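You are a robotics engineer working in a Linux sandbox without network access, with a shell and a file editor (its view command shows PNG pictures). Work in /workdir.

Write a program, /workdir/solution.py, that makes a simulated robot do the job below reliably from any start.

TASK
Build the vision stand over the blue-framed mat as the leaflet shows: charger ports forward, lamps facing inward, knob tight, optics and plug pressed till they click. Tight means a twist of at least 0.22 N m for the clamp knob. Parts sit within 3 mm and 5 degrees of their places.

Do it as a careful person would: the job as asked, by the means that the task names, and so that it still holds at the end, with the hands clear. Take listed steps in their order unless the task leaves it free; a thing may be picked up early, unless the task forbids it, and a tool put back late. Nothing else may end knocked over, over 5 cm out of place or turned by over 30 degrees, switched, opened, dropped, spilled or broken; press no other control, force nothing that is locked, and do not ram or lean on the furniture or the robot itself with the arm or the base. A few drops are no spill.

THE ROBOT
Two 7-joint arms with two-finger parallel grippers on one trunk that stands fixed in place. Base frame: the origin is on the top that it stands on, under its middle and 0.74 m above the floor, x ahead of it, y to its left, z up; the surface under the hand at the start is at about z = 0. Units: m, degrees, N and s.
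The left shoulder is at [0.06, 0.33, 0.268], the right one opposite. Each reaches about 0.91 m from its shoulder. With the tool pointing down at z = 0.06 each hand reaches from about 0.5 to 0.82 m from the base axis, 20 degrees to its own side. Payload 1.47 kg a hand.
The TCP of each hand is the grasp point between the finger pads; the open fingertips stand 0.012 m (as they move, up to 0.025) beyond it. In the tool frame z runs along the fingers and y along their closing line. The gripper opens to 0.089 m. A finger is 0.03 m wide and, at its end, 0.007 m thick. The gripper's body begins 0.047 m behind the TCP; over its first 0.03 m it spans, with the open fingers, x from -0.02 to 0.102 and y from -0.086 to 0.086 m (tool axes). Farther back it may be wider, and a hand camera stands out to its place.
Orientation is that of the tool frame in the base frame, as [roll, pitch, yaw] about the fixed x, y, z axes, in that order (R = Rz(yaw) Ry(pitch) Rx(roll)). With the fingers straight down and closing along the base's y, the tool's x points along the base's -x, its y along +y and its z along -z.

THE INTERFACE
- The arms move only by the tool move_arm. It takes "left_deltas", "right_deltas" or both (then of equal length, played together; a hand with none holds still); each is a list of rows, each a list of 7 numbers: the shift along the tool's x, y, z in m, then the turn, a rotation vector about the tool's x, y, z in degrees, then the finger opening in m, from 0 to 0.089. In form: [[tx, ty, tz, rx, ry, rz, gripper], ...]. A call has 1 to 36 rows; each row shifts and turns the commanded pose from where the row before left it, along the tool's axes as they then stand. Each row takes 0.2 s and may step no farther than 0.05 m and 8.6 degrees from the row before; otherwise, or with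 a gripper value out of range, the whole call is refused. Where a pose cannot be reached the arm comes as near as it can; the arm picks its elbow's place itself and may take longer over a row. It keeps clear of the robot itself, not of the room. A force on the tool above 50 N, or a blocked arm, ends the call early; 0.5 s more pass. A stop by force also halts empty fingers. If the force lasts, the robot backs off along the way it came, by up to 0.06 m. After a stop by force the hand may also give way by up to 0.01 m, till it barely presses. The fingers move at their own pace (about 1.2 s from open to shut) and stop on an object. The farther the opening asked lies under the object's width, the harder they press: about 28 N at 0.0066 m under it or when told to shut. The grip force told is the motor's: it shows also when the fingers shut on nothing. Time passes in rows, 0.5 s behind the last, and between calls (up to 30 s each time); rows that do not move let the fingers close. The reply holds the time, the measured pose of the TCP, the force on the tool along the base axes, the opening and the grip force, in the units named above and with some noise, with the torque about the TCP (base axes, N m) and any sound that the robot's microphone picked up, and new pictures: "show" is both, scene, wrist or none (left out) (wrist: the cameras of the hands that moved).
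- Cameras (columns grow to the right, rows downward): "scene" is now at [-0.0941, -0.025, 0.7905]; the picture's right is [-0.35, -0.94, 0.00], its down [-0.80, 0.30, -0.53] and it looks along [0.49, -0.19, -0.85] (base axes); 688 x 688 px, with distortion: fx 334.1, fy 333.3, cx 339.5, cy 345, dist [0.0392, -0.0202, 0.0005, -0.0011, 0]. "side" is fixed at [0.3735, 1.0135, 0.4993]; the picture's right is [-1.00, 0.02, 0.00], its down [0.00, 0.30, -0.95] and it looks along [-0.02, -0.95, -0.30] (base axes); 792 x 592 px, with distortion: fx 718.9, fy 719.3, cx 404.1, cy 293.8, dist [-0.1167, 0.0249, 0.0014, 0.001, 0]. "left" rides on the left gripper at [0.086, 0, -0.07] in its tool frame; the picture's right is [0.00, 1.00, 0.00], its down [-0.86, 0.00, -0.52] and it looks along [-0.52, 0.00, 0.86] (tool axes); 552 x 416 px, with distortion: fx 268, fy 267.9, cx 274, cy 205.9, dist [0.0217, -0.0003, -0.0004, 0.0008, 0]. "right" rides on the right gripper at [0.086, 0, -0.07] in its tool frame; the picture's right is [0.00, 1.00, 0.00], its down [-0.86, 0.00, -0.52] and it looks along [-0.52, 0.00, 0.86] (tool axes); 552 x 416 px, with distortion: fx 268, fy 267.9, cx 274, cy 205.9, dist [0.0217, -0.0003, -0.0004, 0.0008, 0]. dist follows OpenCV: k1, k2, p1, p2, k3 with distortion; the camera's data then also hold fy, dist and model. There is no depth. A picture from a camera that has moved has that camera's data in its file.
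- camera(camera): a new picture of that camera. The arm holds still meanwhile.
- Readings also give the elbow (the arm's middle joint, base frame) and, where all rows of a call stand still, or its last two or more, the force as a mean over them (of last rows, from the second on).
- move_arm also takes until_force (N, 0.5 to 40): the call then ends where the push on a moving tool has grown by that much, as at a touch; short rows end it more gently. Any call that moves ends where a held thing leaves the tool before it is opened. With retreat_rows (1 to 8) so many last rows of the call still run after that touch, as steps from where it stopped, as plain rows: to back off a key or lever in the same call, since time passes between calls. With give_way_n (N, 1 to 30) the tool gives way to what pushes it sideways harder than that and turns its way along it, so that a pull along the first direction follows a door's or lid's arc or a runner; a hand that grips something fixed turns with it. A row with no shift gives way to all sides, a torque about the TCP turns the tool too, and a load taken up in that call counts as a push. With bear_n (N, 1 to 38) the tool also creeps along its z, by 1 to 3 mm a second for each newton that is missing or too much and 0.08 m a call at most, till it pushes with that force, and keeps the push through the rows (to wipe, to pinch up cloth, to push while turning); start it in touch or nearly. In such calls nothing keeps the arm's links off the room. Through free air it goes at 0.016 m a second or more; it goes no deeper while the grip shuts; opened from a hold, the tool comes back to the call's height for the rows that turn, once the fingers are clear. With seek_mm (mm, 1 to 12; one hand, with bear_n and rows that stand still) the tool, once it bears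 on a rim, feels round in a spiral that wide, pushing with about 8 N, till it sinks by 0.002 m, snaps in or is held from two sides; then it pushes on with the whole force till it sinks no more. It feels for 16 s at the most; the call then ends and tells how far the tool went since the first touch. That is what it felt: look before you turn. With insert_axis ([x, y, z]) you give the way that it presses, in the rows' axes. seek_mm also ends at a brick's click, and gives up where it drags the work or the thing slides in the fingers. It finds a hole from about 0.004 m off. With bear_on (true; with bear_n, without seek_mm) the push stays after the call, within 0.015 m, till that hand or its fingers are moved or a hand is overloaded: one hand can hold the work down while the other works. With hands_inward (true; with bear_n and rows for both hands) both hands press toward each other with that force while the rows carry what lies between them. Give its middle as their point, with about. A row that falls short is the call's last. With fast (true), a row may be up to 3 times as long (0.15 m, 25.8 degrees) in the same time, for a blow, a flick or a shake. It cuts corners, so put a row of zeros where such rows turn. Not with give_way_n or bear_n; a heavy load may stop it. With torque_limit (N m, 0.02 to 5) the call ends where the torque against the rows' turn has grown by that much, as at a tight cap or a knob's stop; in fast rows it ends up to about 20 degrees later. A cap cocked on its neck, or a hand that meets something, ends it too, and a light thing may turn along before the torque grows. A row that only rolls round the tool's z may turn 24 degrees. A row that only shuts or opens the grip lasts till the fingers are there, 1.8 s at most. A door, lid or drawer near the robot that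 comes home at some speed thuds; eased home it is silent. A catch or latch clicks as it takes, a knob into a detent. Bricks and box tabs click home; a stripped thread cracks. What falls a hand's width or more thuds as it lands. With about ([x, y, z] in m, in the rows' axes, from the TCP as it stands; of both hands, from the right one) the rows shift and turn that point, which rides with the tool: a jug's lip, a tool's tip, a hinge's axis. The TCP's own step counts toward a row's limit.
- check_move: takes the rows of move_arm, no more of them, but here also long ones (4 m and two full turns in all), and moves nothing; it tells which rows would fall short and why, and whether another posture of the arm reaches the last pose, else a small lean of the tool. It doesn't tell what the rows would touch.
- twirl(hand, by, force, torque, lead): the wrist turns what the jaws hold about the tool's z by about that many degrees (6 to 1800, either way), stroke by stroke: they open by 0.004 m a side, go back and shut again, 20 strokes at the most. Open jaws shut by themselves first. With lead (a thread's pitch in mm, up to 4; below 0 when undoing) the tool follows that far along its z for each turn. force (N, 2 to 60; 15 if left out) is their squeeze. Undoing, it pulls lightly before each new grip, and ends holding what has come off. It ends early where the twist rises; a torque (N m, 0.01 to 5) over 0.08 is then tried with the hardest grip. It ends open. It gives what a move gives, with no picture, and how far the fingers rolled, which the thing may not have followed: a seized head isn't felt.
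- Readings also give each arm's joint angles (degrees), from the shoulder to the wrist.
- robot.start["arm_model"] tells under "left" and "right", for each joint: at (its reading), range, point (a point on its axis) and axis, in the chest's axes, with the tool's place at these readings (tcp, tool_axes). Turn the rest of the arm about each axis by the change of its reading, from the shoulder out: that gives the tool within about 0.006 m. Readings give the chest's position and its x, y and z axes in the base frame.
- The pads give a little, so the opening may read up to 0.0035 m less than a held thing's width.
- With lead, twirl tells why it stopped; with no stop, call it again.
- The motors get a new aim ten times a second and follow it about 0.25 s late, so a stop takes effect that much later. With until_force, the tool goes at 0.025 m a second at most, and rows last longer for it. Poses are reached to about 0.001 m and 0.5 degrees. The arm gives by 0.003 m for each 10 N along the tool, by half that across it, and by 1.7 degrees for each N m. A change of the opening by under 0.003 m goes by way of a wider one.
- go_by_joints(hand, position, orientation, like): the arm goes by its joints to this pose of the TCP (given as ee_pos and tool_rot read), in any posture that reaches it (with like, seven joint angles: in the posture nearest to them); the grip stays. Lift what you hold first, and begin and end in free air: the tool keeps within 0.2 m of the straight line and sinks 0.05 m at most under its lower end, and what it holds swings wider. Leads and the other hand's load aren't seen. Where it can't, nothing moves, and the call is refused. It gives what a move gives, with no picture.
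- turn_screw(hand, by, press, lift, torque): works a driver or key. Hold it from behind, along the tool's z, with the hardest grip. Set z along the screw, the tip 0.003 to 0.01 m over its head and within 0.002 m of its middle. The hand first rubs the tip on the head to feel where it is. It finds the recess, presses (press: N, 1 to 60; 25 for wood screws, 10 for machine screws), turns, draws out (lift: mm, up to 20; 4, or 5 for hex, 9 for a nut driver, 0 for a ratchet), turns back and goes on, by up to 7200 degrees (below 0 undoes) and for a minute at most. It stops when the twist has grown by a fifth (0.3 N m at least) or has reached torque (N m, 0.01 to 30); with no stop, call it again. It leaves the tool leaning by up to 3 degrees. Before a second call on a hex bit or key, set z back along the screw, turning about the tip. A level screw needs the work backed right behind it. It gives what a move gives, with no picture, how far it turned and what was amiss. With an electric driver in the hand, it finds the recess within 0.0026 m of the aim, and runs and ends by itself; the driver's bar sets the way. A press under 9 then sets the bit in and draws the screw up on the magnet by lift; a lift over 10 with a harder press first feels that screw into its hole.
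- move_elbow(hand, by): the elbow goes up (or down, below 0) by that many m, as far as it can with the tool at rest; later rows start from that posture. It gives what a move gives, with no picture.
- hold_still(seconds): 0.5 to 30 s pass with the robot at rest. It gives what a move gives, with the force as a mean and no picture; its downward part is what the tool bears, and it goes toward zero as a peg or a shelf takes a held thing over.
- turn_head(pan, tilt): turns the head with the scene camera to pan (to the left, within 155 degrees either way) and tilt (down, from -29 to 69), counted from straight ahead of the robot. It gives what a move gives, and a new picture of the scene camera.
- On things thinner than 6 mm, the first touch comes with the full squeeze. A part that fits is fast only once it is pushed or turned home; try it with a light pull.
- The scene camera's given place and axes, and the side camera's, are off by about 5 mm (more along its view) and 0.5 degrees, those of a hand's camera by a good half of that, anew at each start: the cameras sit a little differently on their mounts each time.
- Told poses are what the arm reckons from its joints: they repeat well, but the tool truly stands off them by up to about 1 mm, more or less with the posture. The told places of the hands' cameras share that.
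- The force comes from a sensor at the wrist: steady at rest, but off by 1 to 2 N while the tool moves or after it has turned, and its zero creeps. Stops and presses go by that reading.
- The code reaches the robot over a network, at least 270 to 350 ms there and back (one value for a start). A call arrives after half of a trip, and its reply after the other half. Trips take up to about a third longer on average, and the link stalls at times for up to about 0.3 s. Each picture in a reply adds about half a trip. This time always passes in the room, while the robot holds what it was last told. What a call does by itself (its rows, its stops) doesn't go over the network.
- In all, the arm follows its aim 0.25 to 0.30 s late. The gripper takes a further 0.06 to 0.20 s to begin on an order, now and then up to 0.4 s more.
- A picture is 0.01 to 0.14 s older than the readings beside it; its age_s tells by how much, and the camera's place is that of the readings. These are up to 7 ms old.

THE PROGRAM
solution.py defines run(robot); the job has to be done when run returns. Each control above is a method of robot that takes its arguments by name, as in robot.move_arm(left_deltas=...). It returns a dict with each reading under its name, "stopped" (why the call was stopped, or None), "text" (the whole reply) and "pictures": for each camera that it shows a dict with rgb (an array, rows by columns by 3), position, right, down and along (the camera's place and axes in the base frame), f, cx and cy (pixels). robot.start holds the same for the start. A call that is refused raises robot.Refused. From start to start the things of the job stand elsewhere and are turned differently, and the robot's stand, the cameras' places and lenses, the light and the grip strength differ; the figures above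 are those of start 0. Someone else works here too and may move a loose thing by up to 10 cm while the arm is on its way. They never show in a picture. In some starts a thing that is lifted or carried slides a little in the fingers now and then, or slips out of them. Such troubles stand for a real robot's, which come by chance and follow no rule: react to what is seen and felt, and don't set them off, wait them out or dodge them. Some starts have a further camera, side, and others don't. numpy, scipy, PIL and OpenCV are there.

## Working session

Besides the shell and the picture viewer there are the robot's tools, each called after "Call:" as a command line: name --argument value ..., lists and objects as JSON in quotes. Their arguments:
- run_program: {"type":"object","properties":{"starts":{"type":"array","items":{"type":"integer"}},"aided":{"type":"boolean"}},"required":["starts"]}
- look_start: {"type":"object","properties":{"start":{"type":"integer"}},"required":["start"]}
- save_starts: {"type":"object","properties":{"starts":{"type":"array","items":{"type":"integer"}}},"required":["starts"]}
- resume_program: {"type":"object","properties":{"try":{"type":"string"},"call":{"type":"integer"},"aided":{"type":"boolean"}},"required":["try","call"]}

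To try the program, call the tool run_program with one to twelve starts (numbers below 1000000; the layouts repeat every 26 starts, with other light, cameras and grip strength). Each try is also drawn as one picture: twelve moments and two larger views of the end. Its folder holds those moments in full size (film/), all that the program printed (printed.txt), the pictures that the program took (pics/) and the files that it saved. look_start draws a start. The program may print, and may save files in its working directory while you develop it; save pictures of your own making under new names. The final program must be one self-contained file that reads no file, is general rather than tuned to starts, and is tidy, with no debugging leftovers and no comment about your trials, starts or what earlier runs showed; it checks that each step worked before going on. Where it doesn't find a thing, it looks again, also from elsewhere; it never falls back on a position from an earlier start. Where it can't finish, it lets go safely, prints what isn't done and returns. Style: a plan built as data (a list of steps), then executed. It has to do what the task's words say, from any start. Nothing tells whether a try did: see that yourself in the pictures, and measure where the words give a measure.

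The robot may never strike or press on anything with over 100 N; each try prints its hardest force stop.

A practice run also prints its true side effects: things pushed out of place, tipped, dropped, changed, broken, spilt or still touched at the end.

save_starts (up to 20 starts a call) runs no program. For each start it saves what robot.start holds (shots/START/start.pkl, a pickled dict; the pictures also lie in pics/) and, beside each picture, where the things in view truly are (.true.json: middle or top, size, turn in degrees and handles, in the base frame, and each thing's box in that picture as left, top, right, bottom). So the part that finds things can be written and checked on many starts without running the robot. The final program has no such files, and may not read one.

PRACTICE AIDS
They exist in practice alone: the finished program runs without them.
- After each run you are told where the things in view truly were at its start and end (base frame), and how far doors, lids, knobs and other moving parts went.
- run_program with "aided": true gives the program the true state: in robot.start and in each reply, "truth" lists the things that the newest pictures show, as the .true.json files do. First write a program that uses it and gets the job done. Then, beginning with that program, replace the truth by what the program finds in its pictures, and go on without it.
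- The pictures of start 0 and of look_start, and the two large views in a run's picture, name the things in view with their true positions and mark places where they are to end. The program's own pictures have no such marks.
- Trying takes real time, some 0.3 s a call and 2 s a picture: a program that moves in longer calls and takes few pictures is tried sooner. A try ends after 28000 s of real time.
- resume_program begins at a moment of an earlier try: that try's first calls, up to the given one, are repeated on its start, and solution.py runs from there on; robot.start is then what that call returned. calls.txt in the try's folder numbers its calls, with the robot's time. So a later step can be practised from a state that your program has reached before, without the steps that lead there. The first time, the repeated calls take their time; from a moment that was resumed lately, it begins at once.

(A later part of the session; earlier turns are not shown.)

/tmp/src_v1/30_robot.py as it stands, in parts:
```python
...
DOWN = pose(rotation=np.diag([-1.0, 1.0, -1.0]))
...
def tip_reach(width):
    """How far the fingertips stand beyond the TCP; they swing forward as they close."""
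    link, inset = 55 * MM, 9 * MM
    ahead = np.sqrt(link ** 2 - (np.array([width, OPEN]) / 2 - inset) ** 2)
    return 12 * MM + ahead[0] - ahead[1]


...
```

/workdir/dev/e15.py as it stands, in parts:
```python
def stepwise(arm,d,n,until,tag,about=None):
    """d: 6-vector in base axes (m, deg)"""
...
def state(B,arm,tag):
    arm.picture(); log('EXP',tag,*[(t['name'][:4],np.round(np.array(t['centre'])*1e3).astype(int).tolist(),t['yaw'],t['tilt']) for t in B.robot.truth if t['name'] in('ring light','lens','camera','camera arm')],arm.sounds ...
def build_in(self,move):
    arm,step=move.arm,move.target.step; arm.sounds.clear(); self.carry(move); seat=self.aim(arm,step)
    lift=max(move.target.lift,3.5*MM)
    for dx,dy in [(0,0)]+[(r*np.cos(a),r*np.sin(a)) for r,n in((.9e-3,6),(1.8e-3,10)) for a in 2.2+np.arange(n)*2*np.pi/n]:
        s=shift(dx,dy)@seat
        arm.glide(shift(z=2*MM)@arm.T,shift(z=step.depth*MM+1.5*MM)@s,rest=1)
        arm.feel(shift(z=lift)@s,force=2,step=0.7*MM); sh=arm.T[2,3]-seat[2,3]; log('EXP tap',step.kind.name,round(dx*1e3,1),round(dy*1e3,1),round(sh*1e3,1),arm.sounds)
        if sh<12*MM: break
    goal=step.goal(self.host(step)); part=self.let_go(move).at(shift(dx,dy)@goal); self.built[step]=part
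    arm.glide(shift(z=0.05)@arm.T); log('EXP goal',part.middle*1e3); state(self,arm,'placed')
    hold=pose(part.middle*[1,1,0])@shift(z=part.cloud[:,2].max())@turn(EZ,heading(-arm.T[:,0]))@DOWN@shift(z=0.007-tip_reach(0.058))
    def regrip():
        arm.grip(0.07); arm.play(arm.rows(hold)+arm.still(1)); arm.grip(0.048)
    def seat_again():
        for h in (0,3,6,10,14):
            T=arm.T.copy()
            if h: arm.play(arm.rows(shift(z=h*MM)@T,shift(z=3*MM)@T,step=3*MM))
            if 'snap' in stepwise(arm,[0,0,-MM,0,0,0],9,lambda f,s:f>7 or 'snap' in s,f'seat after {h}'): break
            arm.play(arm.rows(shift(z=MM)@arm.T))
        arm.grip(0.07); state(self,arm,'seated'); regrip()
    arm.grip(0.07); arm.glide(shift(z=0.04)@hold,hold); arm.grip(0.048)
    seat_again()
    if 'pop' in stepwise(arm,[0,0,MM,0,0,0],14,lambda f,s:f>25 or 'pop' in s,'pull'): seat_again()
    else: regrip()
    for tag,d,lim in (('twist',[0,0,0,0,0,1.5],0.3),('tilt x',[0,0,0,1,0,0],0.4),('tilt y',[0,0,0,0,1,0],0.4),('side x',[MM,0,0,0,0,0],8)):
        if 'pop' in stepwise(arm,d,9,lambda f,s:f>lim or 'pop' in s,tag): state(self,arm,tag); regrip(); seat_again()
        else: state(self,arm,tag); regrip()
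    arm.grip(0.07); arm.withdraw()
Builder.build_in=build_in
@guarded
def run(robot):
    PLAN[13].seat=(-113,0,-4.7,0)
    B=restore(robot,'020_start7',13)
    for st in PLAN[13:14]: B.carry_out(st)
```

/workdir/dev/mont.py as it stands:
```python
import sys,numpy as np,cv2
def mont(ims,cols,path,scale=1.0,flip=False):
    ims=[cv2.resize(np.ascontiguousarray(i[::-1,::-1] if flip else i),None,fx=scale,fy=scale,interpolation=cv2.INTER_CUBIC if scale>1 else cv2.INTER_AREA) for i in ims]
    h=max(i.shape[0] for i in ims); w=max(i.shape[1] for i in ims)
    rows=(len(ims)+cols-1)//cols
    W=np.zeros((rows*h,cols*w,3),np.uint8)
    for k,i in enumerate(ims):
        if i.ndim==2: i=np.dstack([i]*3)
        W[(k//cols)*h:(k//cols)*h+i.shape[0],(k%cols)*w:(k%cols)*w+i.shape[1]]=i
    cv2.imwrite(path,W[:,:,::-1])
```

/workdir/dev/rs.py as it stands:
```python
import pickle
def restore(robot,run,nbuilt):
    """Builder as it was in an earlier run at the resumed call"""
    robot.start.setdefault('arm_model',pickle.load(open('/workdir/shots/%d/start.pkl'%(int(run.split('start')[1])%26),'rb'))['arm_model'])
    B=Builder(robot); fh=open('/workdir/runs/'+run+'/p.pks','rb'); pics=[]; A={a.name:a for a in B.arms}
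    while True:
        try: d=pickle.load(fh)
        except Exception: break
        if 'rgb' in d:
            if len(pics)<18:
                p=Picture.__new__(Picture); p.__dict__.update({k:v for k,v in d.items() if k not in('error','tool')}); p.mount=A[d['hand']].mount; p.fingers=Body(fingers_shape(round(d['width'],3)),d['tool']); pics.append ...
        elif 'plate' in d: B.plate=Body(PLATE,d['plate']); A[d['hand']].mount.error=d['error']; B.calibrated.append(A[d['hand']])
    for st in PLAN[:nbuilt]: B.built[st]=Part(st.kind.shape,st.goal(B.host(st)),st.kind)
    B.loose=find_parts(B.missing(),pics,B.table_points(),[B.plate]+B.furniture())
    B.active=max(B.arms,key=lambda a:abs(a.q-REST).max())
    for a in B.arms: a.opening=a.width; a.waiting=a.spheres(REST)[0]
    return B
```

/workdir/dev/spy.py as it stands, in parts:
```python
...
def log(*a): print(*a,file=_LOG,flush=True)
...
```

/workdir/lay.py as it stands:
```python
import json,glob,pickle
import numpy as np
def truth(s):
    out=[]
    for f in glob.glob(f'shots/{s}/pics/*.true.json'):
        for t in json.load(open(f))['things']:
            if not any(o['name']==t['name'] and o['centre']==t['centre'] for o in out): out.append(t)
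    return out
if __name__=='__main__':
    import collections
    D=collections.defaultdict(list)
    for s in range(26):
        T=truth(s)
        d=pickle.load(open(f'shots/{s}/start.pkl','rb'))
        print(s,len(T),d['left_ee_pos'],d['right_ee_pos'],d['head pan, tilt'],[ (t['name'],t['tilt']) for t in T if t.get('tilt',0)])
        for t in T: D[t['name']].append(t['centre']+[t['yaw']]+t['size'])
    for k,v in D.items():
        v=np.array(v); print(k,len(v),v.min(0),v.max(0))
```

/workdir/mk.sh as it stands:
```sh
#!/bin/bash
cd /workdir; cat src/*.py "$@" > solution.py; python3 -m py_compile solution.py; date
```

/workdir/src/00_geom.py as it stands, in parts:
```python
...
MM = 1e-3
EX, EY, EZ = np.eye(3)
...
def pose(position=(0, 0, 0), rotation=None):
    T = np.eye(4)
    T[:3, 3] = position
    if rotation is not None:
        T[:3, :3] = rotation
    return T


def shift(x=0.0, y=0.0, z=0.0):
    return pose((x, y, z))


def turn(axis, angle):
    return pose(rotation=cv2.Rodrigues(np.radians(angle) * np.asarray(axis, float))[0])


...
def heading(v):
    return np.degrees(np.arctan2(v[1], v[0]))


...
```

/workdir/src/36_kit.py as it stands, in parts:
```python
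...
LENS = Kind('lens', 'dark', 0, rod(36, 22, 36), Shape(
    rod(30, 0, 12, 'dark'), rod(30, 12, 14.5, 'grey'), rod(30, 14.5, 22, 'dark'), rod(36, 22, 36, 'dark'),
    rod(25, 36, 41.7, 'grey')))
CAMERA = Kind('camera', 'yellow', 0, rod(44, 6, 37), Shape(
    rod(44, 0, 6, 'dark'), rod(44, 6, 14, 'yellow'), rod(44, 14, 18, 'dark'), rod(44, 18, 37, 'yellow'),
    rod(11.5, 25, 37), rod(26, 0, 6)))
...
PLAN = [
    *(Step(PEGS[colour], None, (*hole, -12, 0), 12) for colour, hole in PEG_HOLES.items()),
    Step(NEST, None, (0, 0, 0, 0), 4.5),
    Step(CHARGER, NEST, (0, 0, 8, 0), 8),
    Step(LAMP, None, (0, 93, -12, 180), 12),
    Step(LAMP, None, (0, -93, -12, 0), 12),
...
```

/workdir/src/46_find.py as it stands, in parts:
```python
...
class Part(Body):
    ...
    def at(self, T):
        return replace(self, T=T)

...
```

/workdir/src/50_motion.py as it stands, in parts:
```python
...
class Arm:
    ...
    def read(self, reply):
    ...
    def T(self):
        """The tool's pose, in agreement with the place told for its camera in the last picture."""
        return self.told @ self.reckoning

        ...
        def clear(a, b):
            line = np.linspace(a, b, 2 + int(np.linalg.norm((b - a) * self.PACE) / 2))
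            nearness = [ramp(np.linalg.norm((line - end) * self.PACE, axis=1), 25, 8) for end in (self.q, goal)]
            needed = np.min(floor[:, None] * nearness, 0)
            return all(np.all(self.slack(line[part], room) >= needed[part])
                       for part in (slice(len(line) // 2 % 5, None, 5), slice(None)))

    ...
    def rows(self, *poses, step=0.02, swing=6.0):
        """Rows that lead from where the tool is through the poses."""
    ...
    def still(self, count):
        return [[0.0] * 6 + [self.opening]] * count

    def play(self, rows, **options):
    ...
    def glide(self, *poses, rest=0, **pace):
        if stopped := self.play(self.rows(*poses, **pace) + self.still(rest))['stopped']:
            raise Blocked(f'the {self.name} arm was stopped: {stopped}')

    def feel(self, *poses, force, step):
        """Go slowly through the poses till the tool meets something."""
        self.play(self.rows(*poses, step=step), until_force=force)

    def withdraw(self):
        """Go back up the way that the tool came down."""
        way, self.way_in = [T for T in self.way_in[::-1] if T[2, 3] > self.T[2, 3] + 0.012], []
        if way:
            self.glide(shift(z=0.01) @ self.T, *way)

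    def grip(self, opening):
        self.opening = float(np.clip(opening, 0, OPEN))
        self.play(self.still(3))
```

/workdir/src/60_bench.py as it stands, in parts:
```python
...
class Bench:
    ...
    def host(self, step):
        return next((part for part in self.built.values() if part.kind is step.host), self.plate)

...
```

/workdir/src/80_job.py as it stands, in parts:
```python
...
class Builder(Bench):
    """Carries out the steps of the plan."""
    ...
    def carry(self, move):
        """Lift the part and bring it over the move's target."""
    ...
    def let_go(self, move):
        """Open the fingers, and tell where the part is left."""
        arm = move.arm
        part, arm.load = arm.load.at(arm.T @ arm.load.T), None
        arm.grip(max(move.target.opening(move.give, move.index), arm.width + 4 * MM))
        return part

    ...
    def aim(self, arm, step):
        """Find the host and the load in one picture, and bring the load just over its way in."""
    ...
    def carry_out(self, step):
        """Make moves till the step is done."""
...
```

View /workdir/start0/pics/000_scene.png

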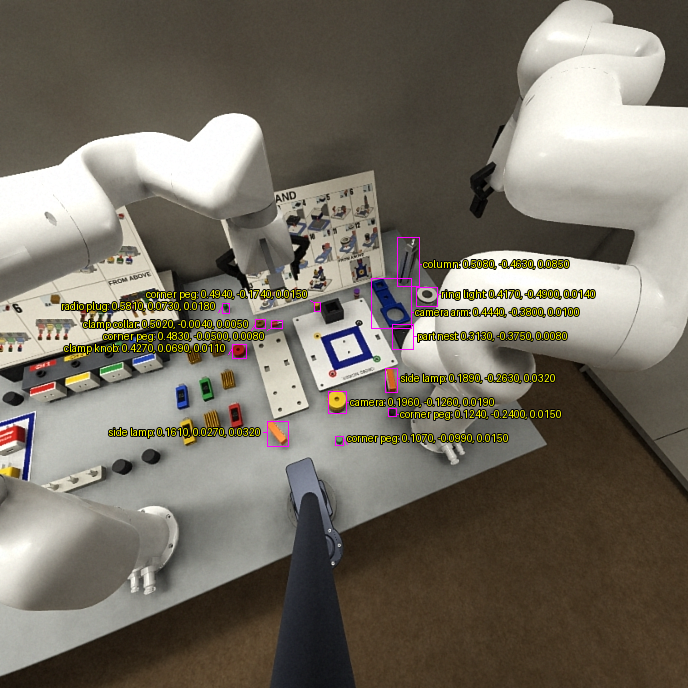

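```bash
cd /workdir && cat dev/t_leaf.py | head -30; cat dev/h1.py; ls runs/003_start0/pics runs/004_start3/pics | grep png | head -40
```

```text
exec(open('dev/h1.py').read())
best=[]
for r in ['runs/014_start3','runs/014_start11','runs/011_start3','runs/011_start8','runs/011_start10']:
    D=load(r); T=D['plate']@FURNITURE[1][1]@turn(EZ,-90)
    for p in D['pics']: best.append((p,T))
ims=[]
for cx in (-150,-50,50,150):
    c=np.array([cx,-45,0])*1e-3; pts=c+np.array([[a,b,0] for a in(-.05,0,.05) for b in(-.08,0,.05)])
    def q(o):
        p,T=o; w=apply(T,c); return p.shows(apply(T,pts)).mean()**3*(unit(p.eye-w)@T[:3,2])**.5/((w-p.eye)@p.T[:3,2]).clip(0.02)
    p,T=max(best,key=lambda o:np.nan_to_num(q(o))); ims.append(ortho(p,T,(cx-55,cx+55),(-140,10),0.3,0))
mont(ims,4,'pics/a.png')
import glob,os,time
for f in sorted(glob.glob('/workdir/src/*.py')): exec(compile(open(f).read(),f,'exec'))
for f in ('dev/pic0.py','dev/mont.py'): exec(open('/workdir/'+f).read())
import pickle
log=lambda *a:None
truth_near=truth_in_hand=note=lambda *a:''
sys.path.insert(0,'/workdir')
np.set_printoptions(precision=2,suppress=True,linewidth=170)
def crop(pic,bodies,size=300,span=None,gam=0.7,centre=None,flip=True):
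    """zoomed crop round the first body with edges drawn"""
    b=bodies[0] if bodies else None
    c3=b.middle if centre is None else centre
    c=pic.project(c3); r=(span or b.shape.radius*1.25)/pic.pixel_size(c3); k=size/(2*r)
    im=cv2.warpAffine(pic.rgb,np.array([[k,0,size/2-k*c[0]],[0,k,size/2-k*c[1]]]),(size,size),flags=cv2.INTER_CUBIC)
    im=(255*(im/255.)**gam).astype(np.uint8)
    for b in bodies:
        p,t,bd,_=b.shape.edges(apply(inverse(b.T),pic.eye)); uv=(pic.project(p,b.T)-c)*k+size/2
        for u,x in zip(uv,bd):
            if abs(u).max()<5000: cv2.circle(im,tuple(np.round(u*4).astype(int).tolist()),3,(0,255,255) if x else (255,0,255),-1,cv2.LINE_AA,2)
    return np.ascontiguousarray(im[::-1,::-1]) if flip else im
def ortho(pic,T,xr,yr,res,grid=10,gam=0.7):
    p=Pic.__new__(Pic); p.rgb=pic.rgb; p.f=np.diag(pic.K)[:2]; p.c=pic.K[:2,2]; p.dist=np.zeros(5); p.T=pic.T
    return p.ortho(T,xr,yr,res,grid,gam)
def label(im,t): cv2.putText(im,t,(2,im.shape[0]-4),0,0.42,(0,0,0),3); cv2.putText(im,t,(2,im.shape[0]-4),0,0.42,(255,255,0),1); return im
def load(run):
    if isinstance(run,int): run=glob.glob('/workdir/runs/%03d_*'%run)[0]
    M={}; out=[]
    if os.path.exists(run+'/p.pks'):
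        D=dict(pics=[]); fh=open(run+'/p.pks','rb')
        while True:
            try: d=pickle.load(fh)
            except Exception: break
            if 'rgb' in d: D['pics'].append(d)
            elif 'plate' in d: D['plate']=d['plate']; M[d['hand']]=Mount(d['error'])
            else: D['pics'][d['id']].update(d)
    else: D=pickle.load(open(run+'/p.pkl','rb'))
    for d in D['pics']:
        p=Picture.__new__(Picture); p.__dict__.update({k:v for k,v in d.items() if k not in('error','tool')})
        p.mount=M.setdefault(d['hand'],Mount(d['error'])); p.fingers=Body(fingers_shape(round(d['width'],4)),d['tool']); out.append(p)
    D['pics']=out; D['mounts']=M; D['start']=int(run.split('start')[-1]); return D
def measure(shape,obs,spread=(3,3,0,0,0,3),jit=0.3,prior=1.0,reach=2,masked=True,only=False,quiet=False):
    """obs: list of (T, pictures, others). Prints fitted prism dimensions."""
    K=len(shape.prisms); rows=[];res=[];W=[]; npic=sum(len(o[1]) for o in obs); n=6*K+6*len(obs)+3*npic+1; k=0
    for gi,(T,pics,others) in enumerate(obs):
        for p in pics:
            m=Match(Body(shape,T),p,reach,others,masked); P=m.points; k+=1
            if not len(P): continue
            r=m.misses(T); G=np.array([(m.misses(T@pose(1e-4*e))-r)*10 for e in np.eye(3)]).T  # px per mm
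            J=np.zeros((len(P),n)); done=np.zeros(len(P),bool)
            for i,pr in list(enumerate(shape.prisms))[::-1]:
                mid=np.full(len(P),(pr.top+pr.bottom)/2)
                on=(abs(pr.distance(P[:,0],P[:,1],mid))<1e-6)&(P[:,2]>pr.bottom-1e-6)&(P[:,2]<pr.top+1e-6)&~done; done|=on
                d=(P[:,:2]-pr.at)/pr.half; rod_=abs(pr.corner-pr.half[0])<1e-9
                J[on,6*i]=((G[:,0]*d[:,0]+rod_*G[:,1]*d[:,1])/2)[on]; J[on,6*i+1]=0 if rod_ else (G[:,1]*d[:,1]/2)[on]
                J[on,6*i+2]=G[on,0]*(pr.at[0]!=0); J[on,6*i+3]=G[on,1]*(pr.at[1]!=0)
                thin=pr.top-pr.bottom<0.3*MM
                J[on,6*i+4]=(G[:,2]*(abs(P[:,2]-pr.bottom)<1e-6))[on]*(not thin); J[on,6*i+5]=(G[:,2]*(abs(P[:,2]-pr.top)<1e-6))[on]*(not thin)
            pv=pose(apply(T,shape.middle))
            for a in range(6):
                e=np.zeros(6); e[a]=1e-4 if a<3 else np.radians(.1); J[:,6*K+6*gi+a]=(m.misses(pv@nudge(e)@inverse(pv)@T)-r)*10
            o=6*K+6*len(obs)+3*(k-1); J[:,o:o+3]=G
            a,b=[p.sample(p.smooth,(m.targets+s*2*m.normals)[None])[0].mean(1) for s in(1,-1)]; J[:,-1]=(a-b)/(a+b+10)
            rows.append(J);res.append(r);W.append(m.weights*(m.bounding if only else 1))
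    J=np.vstack(rows);r=np.concatenate(res);W=np.concatenate(W)
    sp=np.r_[[prior]*(6*K),list(spread)*len(obs),[jit]*(3*npic),1]+1e-6; x=np.zeros(n)
    for tol in (reach,reach,1,1,.7,.7,.7):
        w=W/(1+((r+J@x)/tol)**2)**2; H=J.T*w@J+np.diag(sp**-2); x=-np.linalg.solve(H,J.T*w@r)
    sd=np.sqrt(np.diag(np.linalg.inv(H)))
    print('res %.3f -> %.3f  bias %.2f'%(np.median(abs(r[W>.2])),np.median(abs((r+J@x)[W>.2])),x[-1]))
    if not quiet:
      for i,pr in enumerate(shape.prisms):
        v=np.r_[2*pr.half,pr.at,pr.bottom,pr.top]/MM
        print('  ',pr.colour,' '.join('%s %.4g>%.2f'%(nm,a,a+d) for nm,a,d,s in zip(('sx','sy','x','y','z0','z1'),v,x[6*i:],sd[6*i:]) if s<0.5*prior))
    return x
def recal(D,quiet=True):
    B=Bench.__new__(Bench); D['plates']={}
    for h,m in D['mounts'].items():
        B.plate=Body(PLATE,D['plate']); a=Arm.__new__(Arm); a.mount=m; e=step_of(m.error)
        r=B.calibrate(a,[p for p in D['pics'] if p.hand==h and p.tag=='cal']); D['plates'][h]=B.plate.T
        if not quiet: print(D['start'],h,round(r,2),(step_of(m.error)-e)*1e3,B.plate.T[:3,3]*1e3)
    return D
import lay
NAMES={'side lamp':'side lamp','charger':'demo charger','purple pin':None}
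def bench(D):
    class R: start=pickle.load(open(f'/workdir/shots/{D["start"]%26}/start.pkl','rb'))
    B=Bench(R); B.plate=Body(PLATE,D['plate']); return B
def miss(part,s):
    nm=part.kind.name; nm='corner peg' if 'peg' in nm else NAMES.get(nm,nm)
    ts=[t for t in lay.truth(s%26) if t['name']==nm]
    if not ts: return 0,0,0
    t=min(ts,key=lambda t:np.linalg.norm(part.middle-t['centre']))
    dy={'side lamp':-90,'part nest':90,'demo charger':90,'camera arm':90}.get(nm,0); per=360/part.kind.sides if part.kind.sides else 0
    return np.linalg.norm(part.middle-t['centre'])*1e3,part.tilt-t['tilt'],((heading(part.T[:,0])-t['yaw']-dy+per/2)%per-per/2 if per and not t['tilt'] else 0)
000_left.png
000_right.png
000_scene.png
000_side.png
003_left.png
006_left.png
008_left.png
010_left.png
013_left.png
015_left.png
017_left.png
020_left.png
023_left.png
025_left.png
000_left.png
000_right.png
000_scene.png
000_side.png
003_left.png
006_left.png
008_left.png
013_left.png
016_left.png
018_left.png
023_left.png
025_left.png
028_left.png
033_left.png
035_left.png
037_left.png
042_left.png
045_left.png
050_left.png
052_left.png
057_left.png
059_left.png
066_right.png
069_right.png
071_right.png
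076_right.png
```

```bash
cd /workdir && export OMP_NUM_THREADS=1 OPENBLAS_NUM_THREADS=1; python3 - <<'EOF'
import cv2,glob,numpy as np
fs=sorted(glob.glob('runs/003_start0/pics/0*_left.png'))[1:]
ims=[cv2.resize(cv2.imread(f),(368,277)) for f in fs]
while len(ims)%4: ims.append(ims[0]*0)
cv2.imwrite('pics/a.png',np.vstack([np.hstack(ims[i:i+4]) for i in range(0,len(ims),4)]))
print(fs)
EOF
```

```text
['runs/003_start0/pics/003_left.png', 'runs/003_start0/pics/006_left.png', 'runs/003_start0/pics/008_left.png', 'runs/003_start0/pics/010_left.png', 'runs/003_start0/pics/013_left.png', 'runs/003_start0/pics/015_left.png', 'runs/003_start0/pics/017_left.png', 'runs/003_start0/pics/020_left.png', 'runs/003_start0/pics/023_left.png', 'runs/003_start0/pics/025_left.png']
```

View /workdir/pics/a.png

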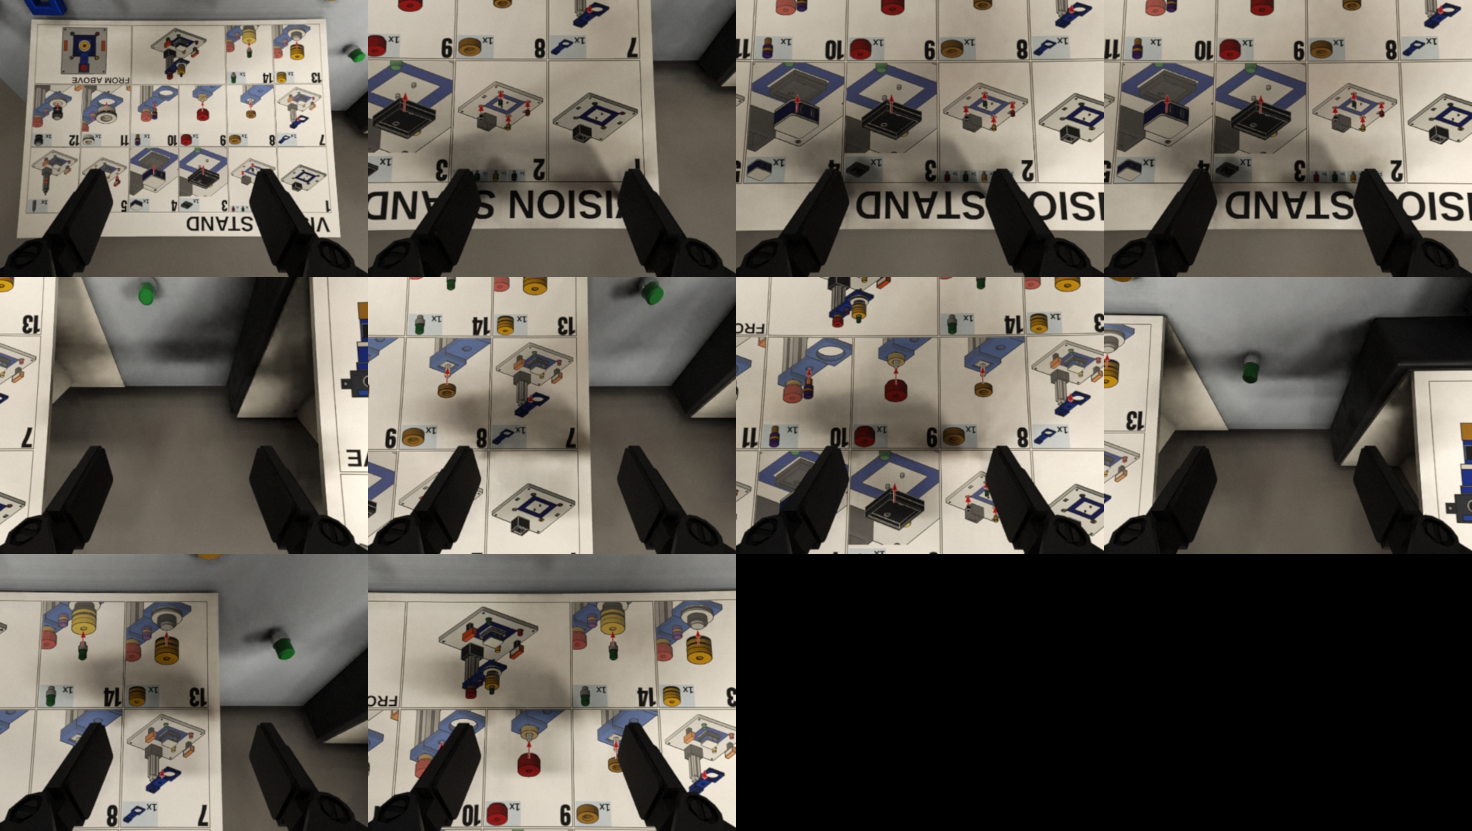

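```bash
cd /workdir && python3 - <<'EOF'
s=open('dev/e15.py').read()
head=s[:s.index('def build_in')]
open('dev/e16.py','w').write(head+'''
def build_in(self,move):
    arm,step=move.arm,move.target.step; arm.sounds.clear(); self.carry(move); seat=self.aim(arm,step)
    lift=max(move.target.lift,2.5*MM if step.kind is CAMERA else 3.5*MM)
    for dx,dy in [(0,0)]+[(r*np.cos(a),r*np.sin(a)) for r,n in((.9e-3,6),(1.8e-3,10)) for a in 2.2+np.arange(n)*2*np.pi/n]:
        s=shift(dx,dy)@seat
        arm.glide(shift(z=2*MM)@arm.T,shift(z=step.depth*MM+1.5*MM)@s,rest=1)
        arm.feel(shift(z=lift)@s,force=2,step=0.7*MM); sh=arm.T[2,3]-seat[2,3]; log('EXP tap',step.kind.name,round(dx*1e3,1),round(dy*1e3,1),round(sh*1e3,1),arm.sounds)
        if sh<(step.depth-3)*MM: break
    goal=step.goal(self.host(step)); part=self.let_go(move).at(shift(dx,dy)@goal); self.built[step]=part
    arm.glide(shift(z=0.05)@arm.T); log('EXP goal',part.middle*1e3); state(self,arm,'placed')
    yaw=heading(-arm.T[:,0])
    def regrip(part):
        w=2*part.kind.handle.half[0]
        hold=pose(part.middle*[1,1,0])@shift(z=part.T[2,3]+part.kind.handle.top)@turn(EZ,yaw)@DOWN@shift(z=0.007-tip_reach(w))
        arm.grip(w+0.012); arm.play(arm.rows(shift(z=max(arm.T[2,3]-hold[2,3],0))@hold,hold)+arm.still(1)); arm.grip(w-0.01)
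    def down(tag,fmax,word='zzz',n=25): return stepwise(arm,[0,0,-MM,0,0,0],n,lambda f,s:f>fmax or word in s,tag)
    def up(tag,n): return stepwise(arm,[0,0,MM,0,0,0],n,lambda f,s:f>25,tag)
    regrip(part); down('seat '+step.kind.name,7,'snap'); arm.grip(arm.width+0.012); state(self,arm,'seated')
    if step.kind is LENS:
        regrip(part); up('lift by lens',5); state(self,arm,'lifted'); down('back',5,'snap'); regrip(part); state(self,arm,'back')
        down('hard on lens',22,'pop'); state(self,arm,'hard'); arm.grip(0.05)
    if step.kind is CAMERA:
        regrip(part); up('lift by camera',5); state(self,arm,'lifted'); down('back',6,'snap'); regrip(part); state(self,arm,'back')
        down('hard on camera',22,'pop'); state(self,arm,'hard'); regrip(part)
        stepwise(arm,[0,0,0,0,0,3],4,lambda f,s:f>0.4,'twist'); state(self,arm,'twisted')
        regrip(self.built[PLAN[13]])
        stepwise(arm,[0,0,0,0,0,3],4,lambda f,s:f>0.4,'twist ring'); state(self,arm,'twisted')
        for n in (4,9,14):
            up('lift by ring',n); down('back',9,'snap'); state(self,arm,'back')
        arm.grip(0.075)
    arm.withdraw()
Builder.build_in=build_in
@guarded
def run(robot):
    PLAN[13].seat=(-113,0,-4.7,0)
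    B=restore(robot,'020_start7',13)
    for st in PLAN[13:16]: B.carry_out(st)
''')
EOF
./mk.sh dev/spy.py dev/rs.py dev/e16.py
```

```text
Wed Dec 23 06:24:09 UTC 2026
```

Call:
resume_program --try "020_start7" --call 424 --aided true

```text
start 7: the program ran to its end; ended at 1790 s after 255 calls; force stops 0; side effects: none; picture: runs/024_start7/film.png
truly, at the start (base frame, m): corner peg middle [0.06, -0.067, 0.015], turned -3.0 degrees; corner peg middle [0.443, 0.043, 0.015], turned 111.0 degrees; corner peg middle [0.415, 0.224, 0.015], turned 163.0 degrees; corner peg middle [0.369, 0.064, 0.015], turned -122.0 degrees; side lamp middle [0.463, -0.044, 0.014], turned 42.0 degrees; side lamp middle [0.355, 0.194, 0.032], turned -150.0 degrees; part nest middle [0.042, -0.211, 0.008], turned -117.0 degrees; demo charger middle [0.142, 0.002, 0.015], turned -14.0 degrees; column middle [0.49, -0.296, 0.085], turned -75.0 degrees; camera arm middle [0.377, -0.223, 0.01], turned -86.0 degrees; clamp collar middle [0.439, 0.158, 0.005], turned -23.0 degrees; clamp knob middle [0.084, 0.138, 0.011], turned -176.0 degrees; ring light middle [0.195, -0.389, 0.014], turned 166.0 degrees; lens middle [0.344, -0.305, 0.021], turned 179.0 degrees; camera middle [0.196, -0.245, 0.019], turned -84.0 degrees; radio plug middle [0.295, 0.161, 0.023], turned 130.0 degrees
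truly, at the end (base frame, m): corner peg middle [0.223, 0.007, 0.019], turned -70.0 degrees; corner peg middle [0.223, -0.117, 0.019], turned 121.0 degrees; corner peg middle [0.347, 0.007, 0.019], turned -5.0 degrees; corner peg middle [0.347, -0.117, 0.019], turned 143.0 degrees; side lamp middle [0.285, -0.148, 0.036], turned 91.0 degrees; side lamp middle [0.285, 0.038, 0.036], turned -90.0 degrees; part nest middle [0.285, -0.055, 0.024], turned 90.0 degrees; demo charger middle [0.285, -0.055, 0.039], turned -90.0 degrees; column middle [0.397, -0.055, 0.101], turned -90.0 degrees; camera arm middle [0.334, -0.055, 0.155], turned -90.0 degrees; clamp collar middle [0.397, -0.056, 0.17], turned 4.0 degrees; clamp knob middle [0.397, -0.055, 0.186], turned -104.0 degrees; ring light middle [0.284, -0.055, 0.155], turned 75.0 degrees; lens middle [0.284, -0.055, 0.167], turned -129.0 degrees; camera middle [0.283, -0.055, 0.201], turned -168.0 degrees; radio plug middle [0.295, 0.161, 0.023], turned 130.0 degrees
470 437 cpu 35 MB 370 06:32:09
```

```bash
cd /workdir && grep -h "EXP" runs/024*/log.txt | cut -c1-520
```

```text
EXP tap ring light 0.0 0.0 14.6 []
EXP tap ring light -0.5 0.7 14.5 []
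EXP tap ring light -0.9 -0.1 14.3 []
EXP tap ring light -0.4 -0.8 15.1 []
EXP tap ring light 0.5 -0.7 15.8 []
EXP tap ring light 0.9 0.1 15.6 []
EXP tap ring light 0.4 0.8 10.8 []
EXP goal [285.56 -53.69 155.39]
EXP placed ('came', [334, -55, 155], -90.0, 1) ('ring', [284, -55, 156], 52.0, 1) ('lens', [344, -305, 21], 179.0, 0) ('came', [196, -245, 19], -84.0, 0) []
EXP seat ring light 0.2:1.9/0.01 1.2:3.0/0.05snap
EXP seated ('came', [334, -55, 155], -90.0, 1) ('ring', [284, -55, 155], 51.0, 1) ('lens', [344, -305, 21], 179.0, 0) ('came', [196, -245, 19], -84.0, 0) ['snap']
EXP tap lens 0.0 0.0 19.5 []
EXP tap lens -0.5 0.7 3.3 []
EXP goal [284.15 -53.75 167.14]
EXP placed ('came', [334, -55, 155], -90.0, 1) ('ring', [284, -55, 155], 51.0, 1) ('lens', [284, -55, 168], -154.0, 1) ('came', [196, -245, 19], -84.0, 0) []
EXP seat lens 0.3:1.8/0.02 1.2:3.1/0.03snap
EXP seated ('came', [334, -55, 155], -90.0, 1) ('ring', [284, -55, 155], 51.0, 1) ('lens', [284, -55, 167], -154.0, 1) ('came', [196, -245, 19], -84.0, 0) ['snap']
EXP lift by lens 2.1:1.6/0.02pop 3.2:1.3/0.01 3.9:1.5/0.02 5.4:1.5/0.04 5.9:1.6/0.03
EXP lifted ('came', [334, -55, 155], -90.0, 0) ('ring', [284, -55, 160], 51.0, 1) ('lens', [284, -55, 173], -154.0, 1) ('came', [196, -245, 19], -84.0, 0) ['snap', 'pop']
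EXP back 0.5:0.3/0.03 1.7:0.1/0.03 2.6:0.4/0.05 4.0:0.2/0.06 4.4:0.4/0.06 5.4:3.2/0.06 6.2:4.3/0.03 6.3:6.0/0.06
EXP back ('came', [334, -55, 155], -90.0, 1) ('ring', [285, -55, 155], 51.0, 1) ('lens', [284, -55, 167], -154.0, 0) ('came', [196, -245, 19], -84.0, 0) ['snap', 'pop']
EXP hard on lens 0.2:2.1/0.02 0.3:4.0/0.07 0.3:6.1/0.14 0.4:8.0/0.10 0.5:9.6/0.16 0.5:11.6/0.18 0.6:11.5/0.17 0.7:13.3/0.16 0.8:14.8/0.13 1.1:16.6/0.11 1.2:18.4/0.14 1.1:19.7/0.12 2.3:20.2/0.10 3.2:19.7/0.12 3.7:20.1/0.09 4.5:20.2/0.12 4.7:20.5/0.06 4.9:22.8/0.17snap
EXP hard ('came', [333, -57, 154], -89.0, 1) ('ring', [284, -58, 153], 53.0, 1) ('lens', [283, -58, 166], -152.0, 1) ('came', [196, -245, 19], -84.0, 0) ['snap', 'pop', 'snap']
EXP tap camera 0.0 0.0 2.5 []
EXP goal [284.58 -56.65 200.26]
EXP placed ('came', [334, -56, 155], -89.0, 1) ('ring', [284, -57, 155], 53.0, 1) ('lens', [284, -57, 167], -152.0, 1) ('came', [284, -57, 202], 169.0, 1) []
EXP seat camera 0.3:1.9/0.02 1.0:2.9/0.07snap
EXP seated ('came', [334, -56, 155], -89.0, 1) ('ring', [284, -57, 155], 52.0, 1) ('lens', [284, -57, 167], -152.0, 1) ('came', [283, -57, 201], 168.0, 1) ['snap']
EXP lift by camera 0.3:3.7/0.03 2.9:1.4/0.06pop 4.0:1.2/0.04 4.9:1.3/0.01 6.2:1.5/0.02
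EXP lifted ('came', [334, -56, 155], -89.0, 1) ('ring', [284, -57, 155], 52.0, 1) ('lens', [284, -57, 167], -152.0, 1) ('came', [283, -57, 207], 168.0, 1) ['snap', 'pop']
EXP back 1.3:0.3/0.04 1.7:0.1/0.03 3.3:0.3/0.06 3.7:0.3/0.06 5.2:2.8/0.03 5.4:3.6/0.01 6.2:3.7/0.03snap
EXP back ('came', [334, -56, 155], -89.0, 1) ('ring', [284, -57, 154], 52.0, 1) ('lens', [284, -57, 167], -152.0, 1) ('came', [283, -57, 201], 168.0, 1) ['snap', 'pop', 'snap']
EXP hard on camera 0.1:2.3/0.02 0.1:3.9/0.02 0.2:5.4/0.04 0.3:7.0/0.09 0.3:7.1/0.06 0.5:8.9/0.06pop
EXP hard ('came', [334, -56, 155], -89.0, 1) ('ring', [284, -57, 154], 52.0, 1) ('lens', [283, -57, 167], -153.0, 1) ('came', [283, -57, 200], 168.0, 1) ['snap', 'pop', 'snap', 'pop']
EXP twist 3.2:0.02/0.8 6.1:0.04/1.6 8.8:0.02/0.8 12.0:0.02/1.0
EXP twisted ('came', [334, -56, 155], -89.0, 1) ('ring', [284, -56, 154], 64.0, 1) ('lens', [283, -56, 167], -141.0, 1) ('came', [283, -56, 201], 180.0, 1) ['snap', 'pop', 'snap', 'pop']
EXP twist ring 3.0:-0.06/1.4 5.8:0.01/1.6 9.0:0.00/0.8 12.0:0.01/1.2
EXP twisted ('came', [334, -55, 155], -89.0, 1) ('ring', [284, -55, 155], 75.0, 1) ('lens', [284, -55, 167], -129.0, 1) ('came', [283, -55, 201], -168.0, 1) ['snap', 'pop', 'snap', 'pop', 'snap']
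EXP lift by ring 0.1:1.1/0.02 0.3:3.5/0.12 0.5:7.5/0.08 1.2:9.4/0.13
EXP back 0.3:1.7/0.15 0.4:3.2/0.15 0.6:6.5/0.16 1.2:8.9/0.19 1.3:9.0/0.18 1.3:11.5/0.21
EXP back ('came', [334, -55, 155], -90.0, 1) ('ring', [284, -55, 154], 75.0, 1) ('lens', [284, -55, 167], -129.0, 1) ('came', [283, -55, 201], -168.0, 1) ['snap', 'pop', 'snap', 'pop', 'snap']
EXP lift by ring -0.0:0.0/0.03 0.2:3.1/0.10 0.2:3.1/0.10 0.2:7.0/0.13 0.5:10.1/0.14 1.3:12.2/0.17 1.4:13.1/0.21 3.0:13.1/0.19 4.3:12.8/0.19
EXP back 0.7:2.1/0.03 1.4:1.8/0.03 2.5:1.8/0.02 3.2:2.6/0.12 3.3:4.5/0.13 3.5:6.7/0.12 4.1:9.3/0.12
EXP back ('came', [334, -55, 155], -90.0, 1) ('ring', [284, -55, 155], 75.0, 0) ('lens', [284, -55, 167], -129.0, 0) ('came', [284, -55, 201], -168.0, 0) ['snap', 'pop', 'snap', 'pop', 'snap']
EXP lift by ring 0.0:1.5/0.03 0.1:4.3/0.03 0.7:6.9/0.11 2.8:3.8/0.07pop 2.9:3.8/0.05 4.5:3.8/0.02 5.6:4.1/0.03 7.1:3.8/0.02 8.2:4.0/0.04 8.1:4.1/0.04 9.3:4.2/0.01 10.5:4.0/0.05 11.7:4.1/0.07 13.2:4.1/0.03
EXP back 1.8:0.3/0.04 2.7:0.1/0.05 3.3:0.0/0.07 4.1:0.3/0.05 5.5:0.0/0.05 6.3:-0.2/0.05 7.5:0.0/0.02 8.2:0.0/0.01 9.8:-0.1/0.03 10.3:0.0/0.06 11.6:-0.1/0.04 11.9:0.6/0.07 12.8:3.1/0.06 13.3:2.5/0.03snap
EXP back ('came', [334, -55, 155], -90.0, 1) ('ring', [284, -55, 155], 75.0, 1) ('lens', [284, -55, 167], -129.0, 1) ('came', [284, -55, 201], -168.0, 1) ['snap', 'pop', 'snap', 'pop', 'snap', 'pop', 'snap']
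```

```bash
cd /workdir && for r in 019_start0 014_start3 019_start10 020_start14; do grep -v "^    pic" runs/$r/log.txt | grep -B4 -A2 "heard.*pop" | sed 's/  */ /g; s/; the commanded.*//' | cut -c1-250; echo; done; grep -v "^    pic" runs/024_start7/log.txt | grep -A28 "EXP back ('came" | head -30 | sed 's/  */ /g; s/move_arm l//' | cut -c1-150
```

```text
short [-0.1 0.12 -1.54]
short [-0.1 0.12 -1.54]
short [-0.1 0.12 -1.54]
short [-0.1 0.12 -1.54]
 #472 move_arm r 3r t 1582.0 p [ 333.7 -206.7 193.2] F [-0.2 -0.1 0. ] M [ 0.02 -0.02 0. ] w 49.6 0.1 heard: pop
 #473 move_arm r 3r t 1583.7 p [ 333.4 -206.2 239.1] F [0.2 0. 0.2] M [0. 0.02 0. ] w 49.6 0.1 
 #474 move_arm r 1r {'show': 'wrist'} t 1585.0 p [ 333.3 -206.1 238.7] F [0.1 0.1 0. ] M [-0.02 0.01 -0.01] w 49.6 0.1 

held [-0.7 0.04 0.06] 0.5 0.68
 #378 move_arm r 1r t 1153.6 p [328.5 -57.1 222. ] F [ 0.6 -0.3 -0.8] M [0.05 0.11 0.01] w 36.1 24.9 
 #379 move_arm r 18r {'until_force': 4} t 1158.0 p [330.5 -56.6 196.1] F [-0.5 0.9 1.4] M [-0.02 0.06 0.01] w 36.1 24.6 heard: snap
short [ 1.13 0.81 -1.15]
 #380 move_arm r 6r {'bear_n': 25} t 1160.1 p [330. -55. 194.2] F [-9.7 -3.1 23.5] M [-0.14 0.22 0.01] w 36.1 24.2 heard: snap, pop
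short [ 0.64 2.42 -3.05]
 #381 move_arm r 1r t 1162.5 p [330. -55.7 194.8] F [0.2 0.2 0.3] M [-0.03 0.04 0. ] w 50.2 0.1 

 #508 move_arm l 1r {'show': 'wrist'} t 1636.9 p [ 334.2 -105.4 247. ] F [ 0.1 0.1 -0.8] M [-0.01 0.01 0. ] w 43.6 24.6 
held (array([-0.15, 0.28, -0.09]), np.float64(-0.4), np.float64(0.84)) (array([-0.15, 0.28, -0.1 ]), np.float64(-0.4), np.float64(0.84)) ('TRUE', array([-0.3, 0.4, 0.1]), 1) 
host [ 0.01 0.84 -0.25 0. -0. 0. ] 0.68
 #509 move_arm l 5r t 1639.7 p [ 334.6 -104.6 228.3] F [ 0.3 0.5 -0.5] M [-0.07 0.05 0.01] w 43.6 24.4 
 #510 move_arm l 11r {'until_force': 4} t 1643.1 p [ 334.8 -104.1 216.9] F [ 0. -0.1 -1.9] M [ 0.04 -0.04 0. ] w 43.6 25.0 heard: snap, pop stopped in row 11 (left hand): the force on the tool changed by as much as was asked
short [ 0.14 0.24 -0.58]
short [ 0.14 0.24 -0.58]

 #599 move_arm l 1r {'show': 'wrist'} t 1923.0 p [ 339.4 -299.4 246.5] F [ 0. 0. -1.2] M [0.02 0. 0.01] w 43.9 25.8 
held (array([ 0. , 0.21, -0.27]), np.float64(-0.0), np.float64(0.84)) (array([ 0.08, 0.2 , -0.35]), np.float64(0.0), np.float64(0.84)) ('TRUE', array([-0.1, -1.2, 0. ]), 1) 
host [-0.28 -0.12 -0.43 0. -0. -0. ] 0.61
 #600 move_arm l 5r t 1925.7 p [ 339.4 -299.5 230.2] F [ 0. 0. -1.] M [ 0.01 -0.01 0.01] w 43.9 25.8 
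 #601 move_arm l 11r {'until_force': 4} t 1929.0 p [ 339.4 -299.3 219.4] F [ 0.1 -0.1 -0.8] M [ 0.01 -0.02 -0.01] w 43.9 25.8 heard: snap, pop stopped in row 11 (left hand): the force on the tool changed by as much as was asked
short [ 0.13 -0.1 0.25]
short [ 0.13 -0.1 0.25]

EXP back ('came', [334, -55, 155], -90.0, 1) ('ring', [285, -55, 155], 51.0, 1) ('lens', [284, -55, 167], -154.0, 0) ('came', [196, -245, 19], -84.0, 
 #96  3r t 1538.5 p [283.2 -53. 196.9] F [-1. -0.3 1. ] M [-0.02 0.04 -0.01] w 36.0 22.1 
 #97  3r t 1540.0 p [283. -53.2 196.7] F [-0.9 0.3 3.1] M [-0.02 0.02 0. ] w 36.0 21.4 
 #98  3r t 1541.4 p [282.9 -53.4 196.6] F [-1.4 0.9 5. ] M [0.03 0. 0.02] w 36.0 22.0 
 #99  3r t 1542.8 p [282.8 -53.7 196.6] F [-2.1 1.6 7.1] M [ 0.08 -0.04 0.05] w 36.0 22.0 
 #100  3r t 1544.3 p [282.8 -53.7 196.5] F [-2.5 1.2 9. ] M [0.07 0.03 0.04] w 36.0 21.9 
 #101  3r t 1545.7 p [282.7 -53.9 196.4] F [-3. 1.6 10.6] M [ 0.12 -0.01 0.05] w 36.0 21.5 
 #102  3r t 1547.1 p [282.6 -54.1 196.4] F [-3.5 2.4 12.6] M [ 0.14 -0.03 0.04] w 36.0 21.6 
 #103  3r t 1548.6 p [282.4 -54.3 196.3] F [-3.5 2.2 12.5] M [ 0.12 -0.04 0.05] w 36.0 21.7 
 #104  3r t 1550.0 p [282.3 -54.7 196.2] F [-4. 3.1 14.3] M [ 0.11 -0.02 0.05] w 36.0 21.5 
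 #105  3r t 1551.4 p [282.3 -54.8 196.1] F [-4.5 2.5 15.8] M [0.1 0.04 0.05] w 36.0 21.7 
 #106  3r t 1552.9 p [282.4 -54.9 195.8] F [-4.9 3.2 17.6] M [0.07 0.08 0.04] w 36.0 22.2 
 #107  3r t 1554.3 p [282.4 -55.3 195.7] F [-5.5 3.5 19.4] M [0.11 0.08 0.04] w 36.0 22.1 
 #108  3r t 1555.7 p [282.3 -55.8 195.8] F [-5.8 2.9 20.7] M [0.07 0.12 0.02] w 36.0 21.7 
 #109  3r t 1557.2 p [282.6 -56.1 194.6] F [-5.9 3.3 21.2] M [ 0.06 0.1 -0.03] w 36.0 21.9 
 #110  3r t 1558.6 p [282.7 -56.9 193.7] F [-5.9 2.9 20.7] M [ 0.1 0.03 -0.04] w 36.0 22.3 
 #111  3r t 1560.0 p [282.8 -56.9 193.2] F [-4.9 1.7 21.1] M [ 0.06 0.05 -0.04] w 36.0 22.0 
 #112  3r t 1561.5 p [282.7 -56.9 192.4] F [-5. 2.9 21.2] M [ 0.09 0. -0.03] w 36.0 21.6 
 #113  3r t 1562.9 p [282.7 -56.9 192.2] F [-5.2 2.2 21.5] M [ 0.03 0.02 -0.04] w 36.0 21.9 
 #114  3r t 1564.3 p [282.6 -56.9 192. ] F [-6.1 2.7 23.8] M [ 0.15 0.02 -0.01] w 36.0 21.7 heard: snap
EXP hard on lens 0.2:2.1/0.02 0.3:4.0/0.07 0.3:6.1/0.14 0.4:8.0/0.10 0.5:9.6/0.16 0.5:11.6/0.18 0.6:11.5/0.17 0.7:13.3/0.16 0.8:14.8/0.13 1.1:16.6/0.1
 #115  1r {'show': 'wrist'} t 1565.4 p [282.6 -57. 192. ] F [-6.2 2.5 23.8] M [ 0.17 -0.01 -0.01] w 36.0 21.9 
EXP hard ('came', [333, -57, 154], -89.0, 1) ('ring', [284, -58, 153], 53.0, 1) ('lens', [283, -58, 166], -152.0, 1) ('came', [196, -245, 19], -84.0, 
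 #116  3r t 1568.2 p [283. -56.4 192.9] F [-0.2 -0.1 0.4] M [ 0. -0.04 0.01] w 50.0 0.1 heard: pop
 #117  7r t 1570.4 p [284.4 -51.4 260.3] F [-0.1 -0.2 0.6] M [ 0.03 -0.03 0. ] w 50.0 0.1 heard: snap
STEP camera 1.9 left 0 Grasp -15 150 [ 0. 0. 10.] Seat 0 0 0
 #118 go_by_joints l t 1577.5 p [ 197.5 -242.1 133.8] F [-0.5 -0.2 0.5] M [ 0.05 -0.09 0.03] w 50.0 0.2 dq1 q[ 80 20 -5 111 14 36 142]
 #119  1r {'show': 'wrist'} t 1579.3 p [ 197.4 -241.9 133.9] F [-0.1 -0.1 0.5] M [ 0.03 -0.05 0.02] w 58.1 0.0 
recheck camera [0. 0.] 0.69 [ 197.38 -244.86 18.48] ('TRUE', [0.196, -0.245, 0.019], -84.0, 0, [0.0, 0.037])
--
```

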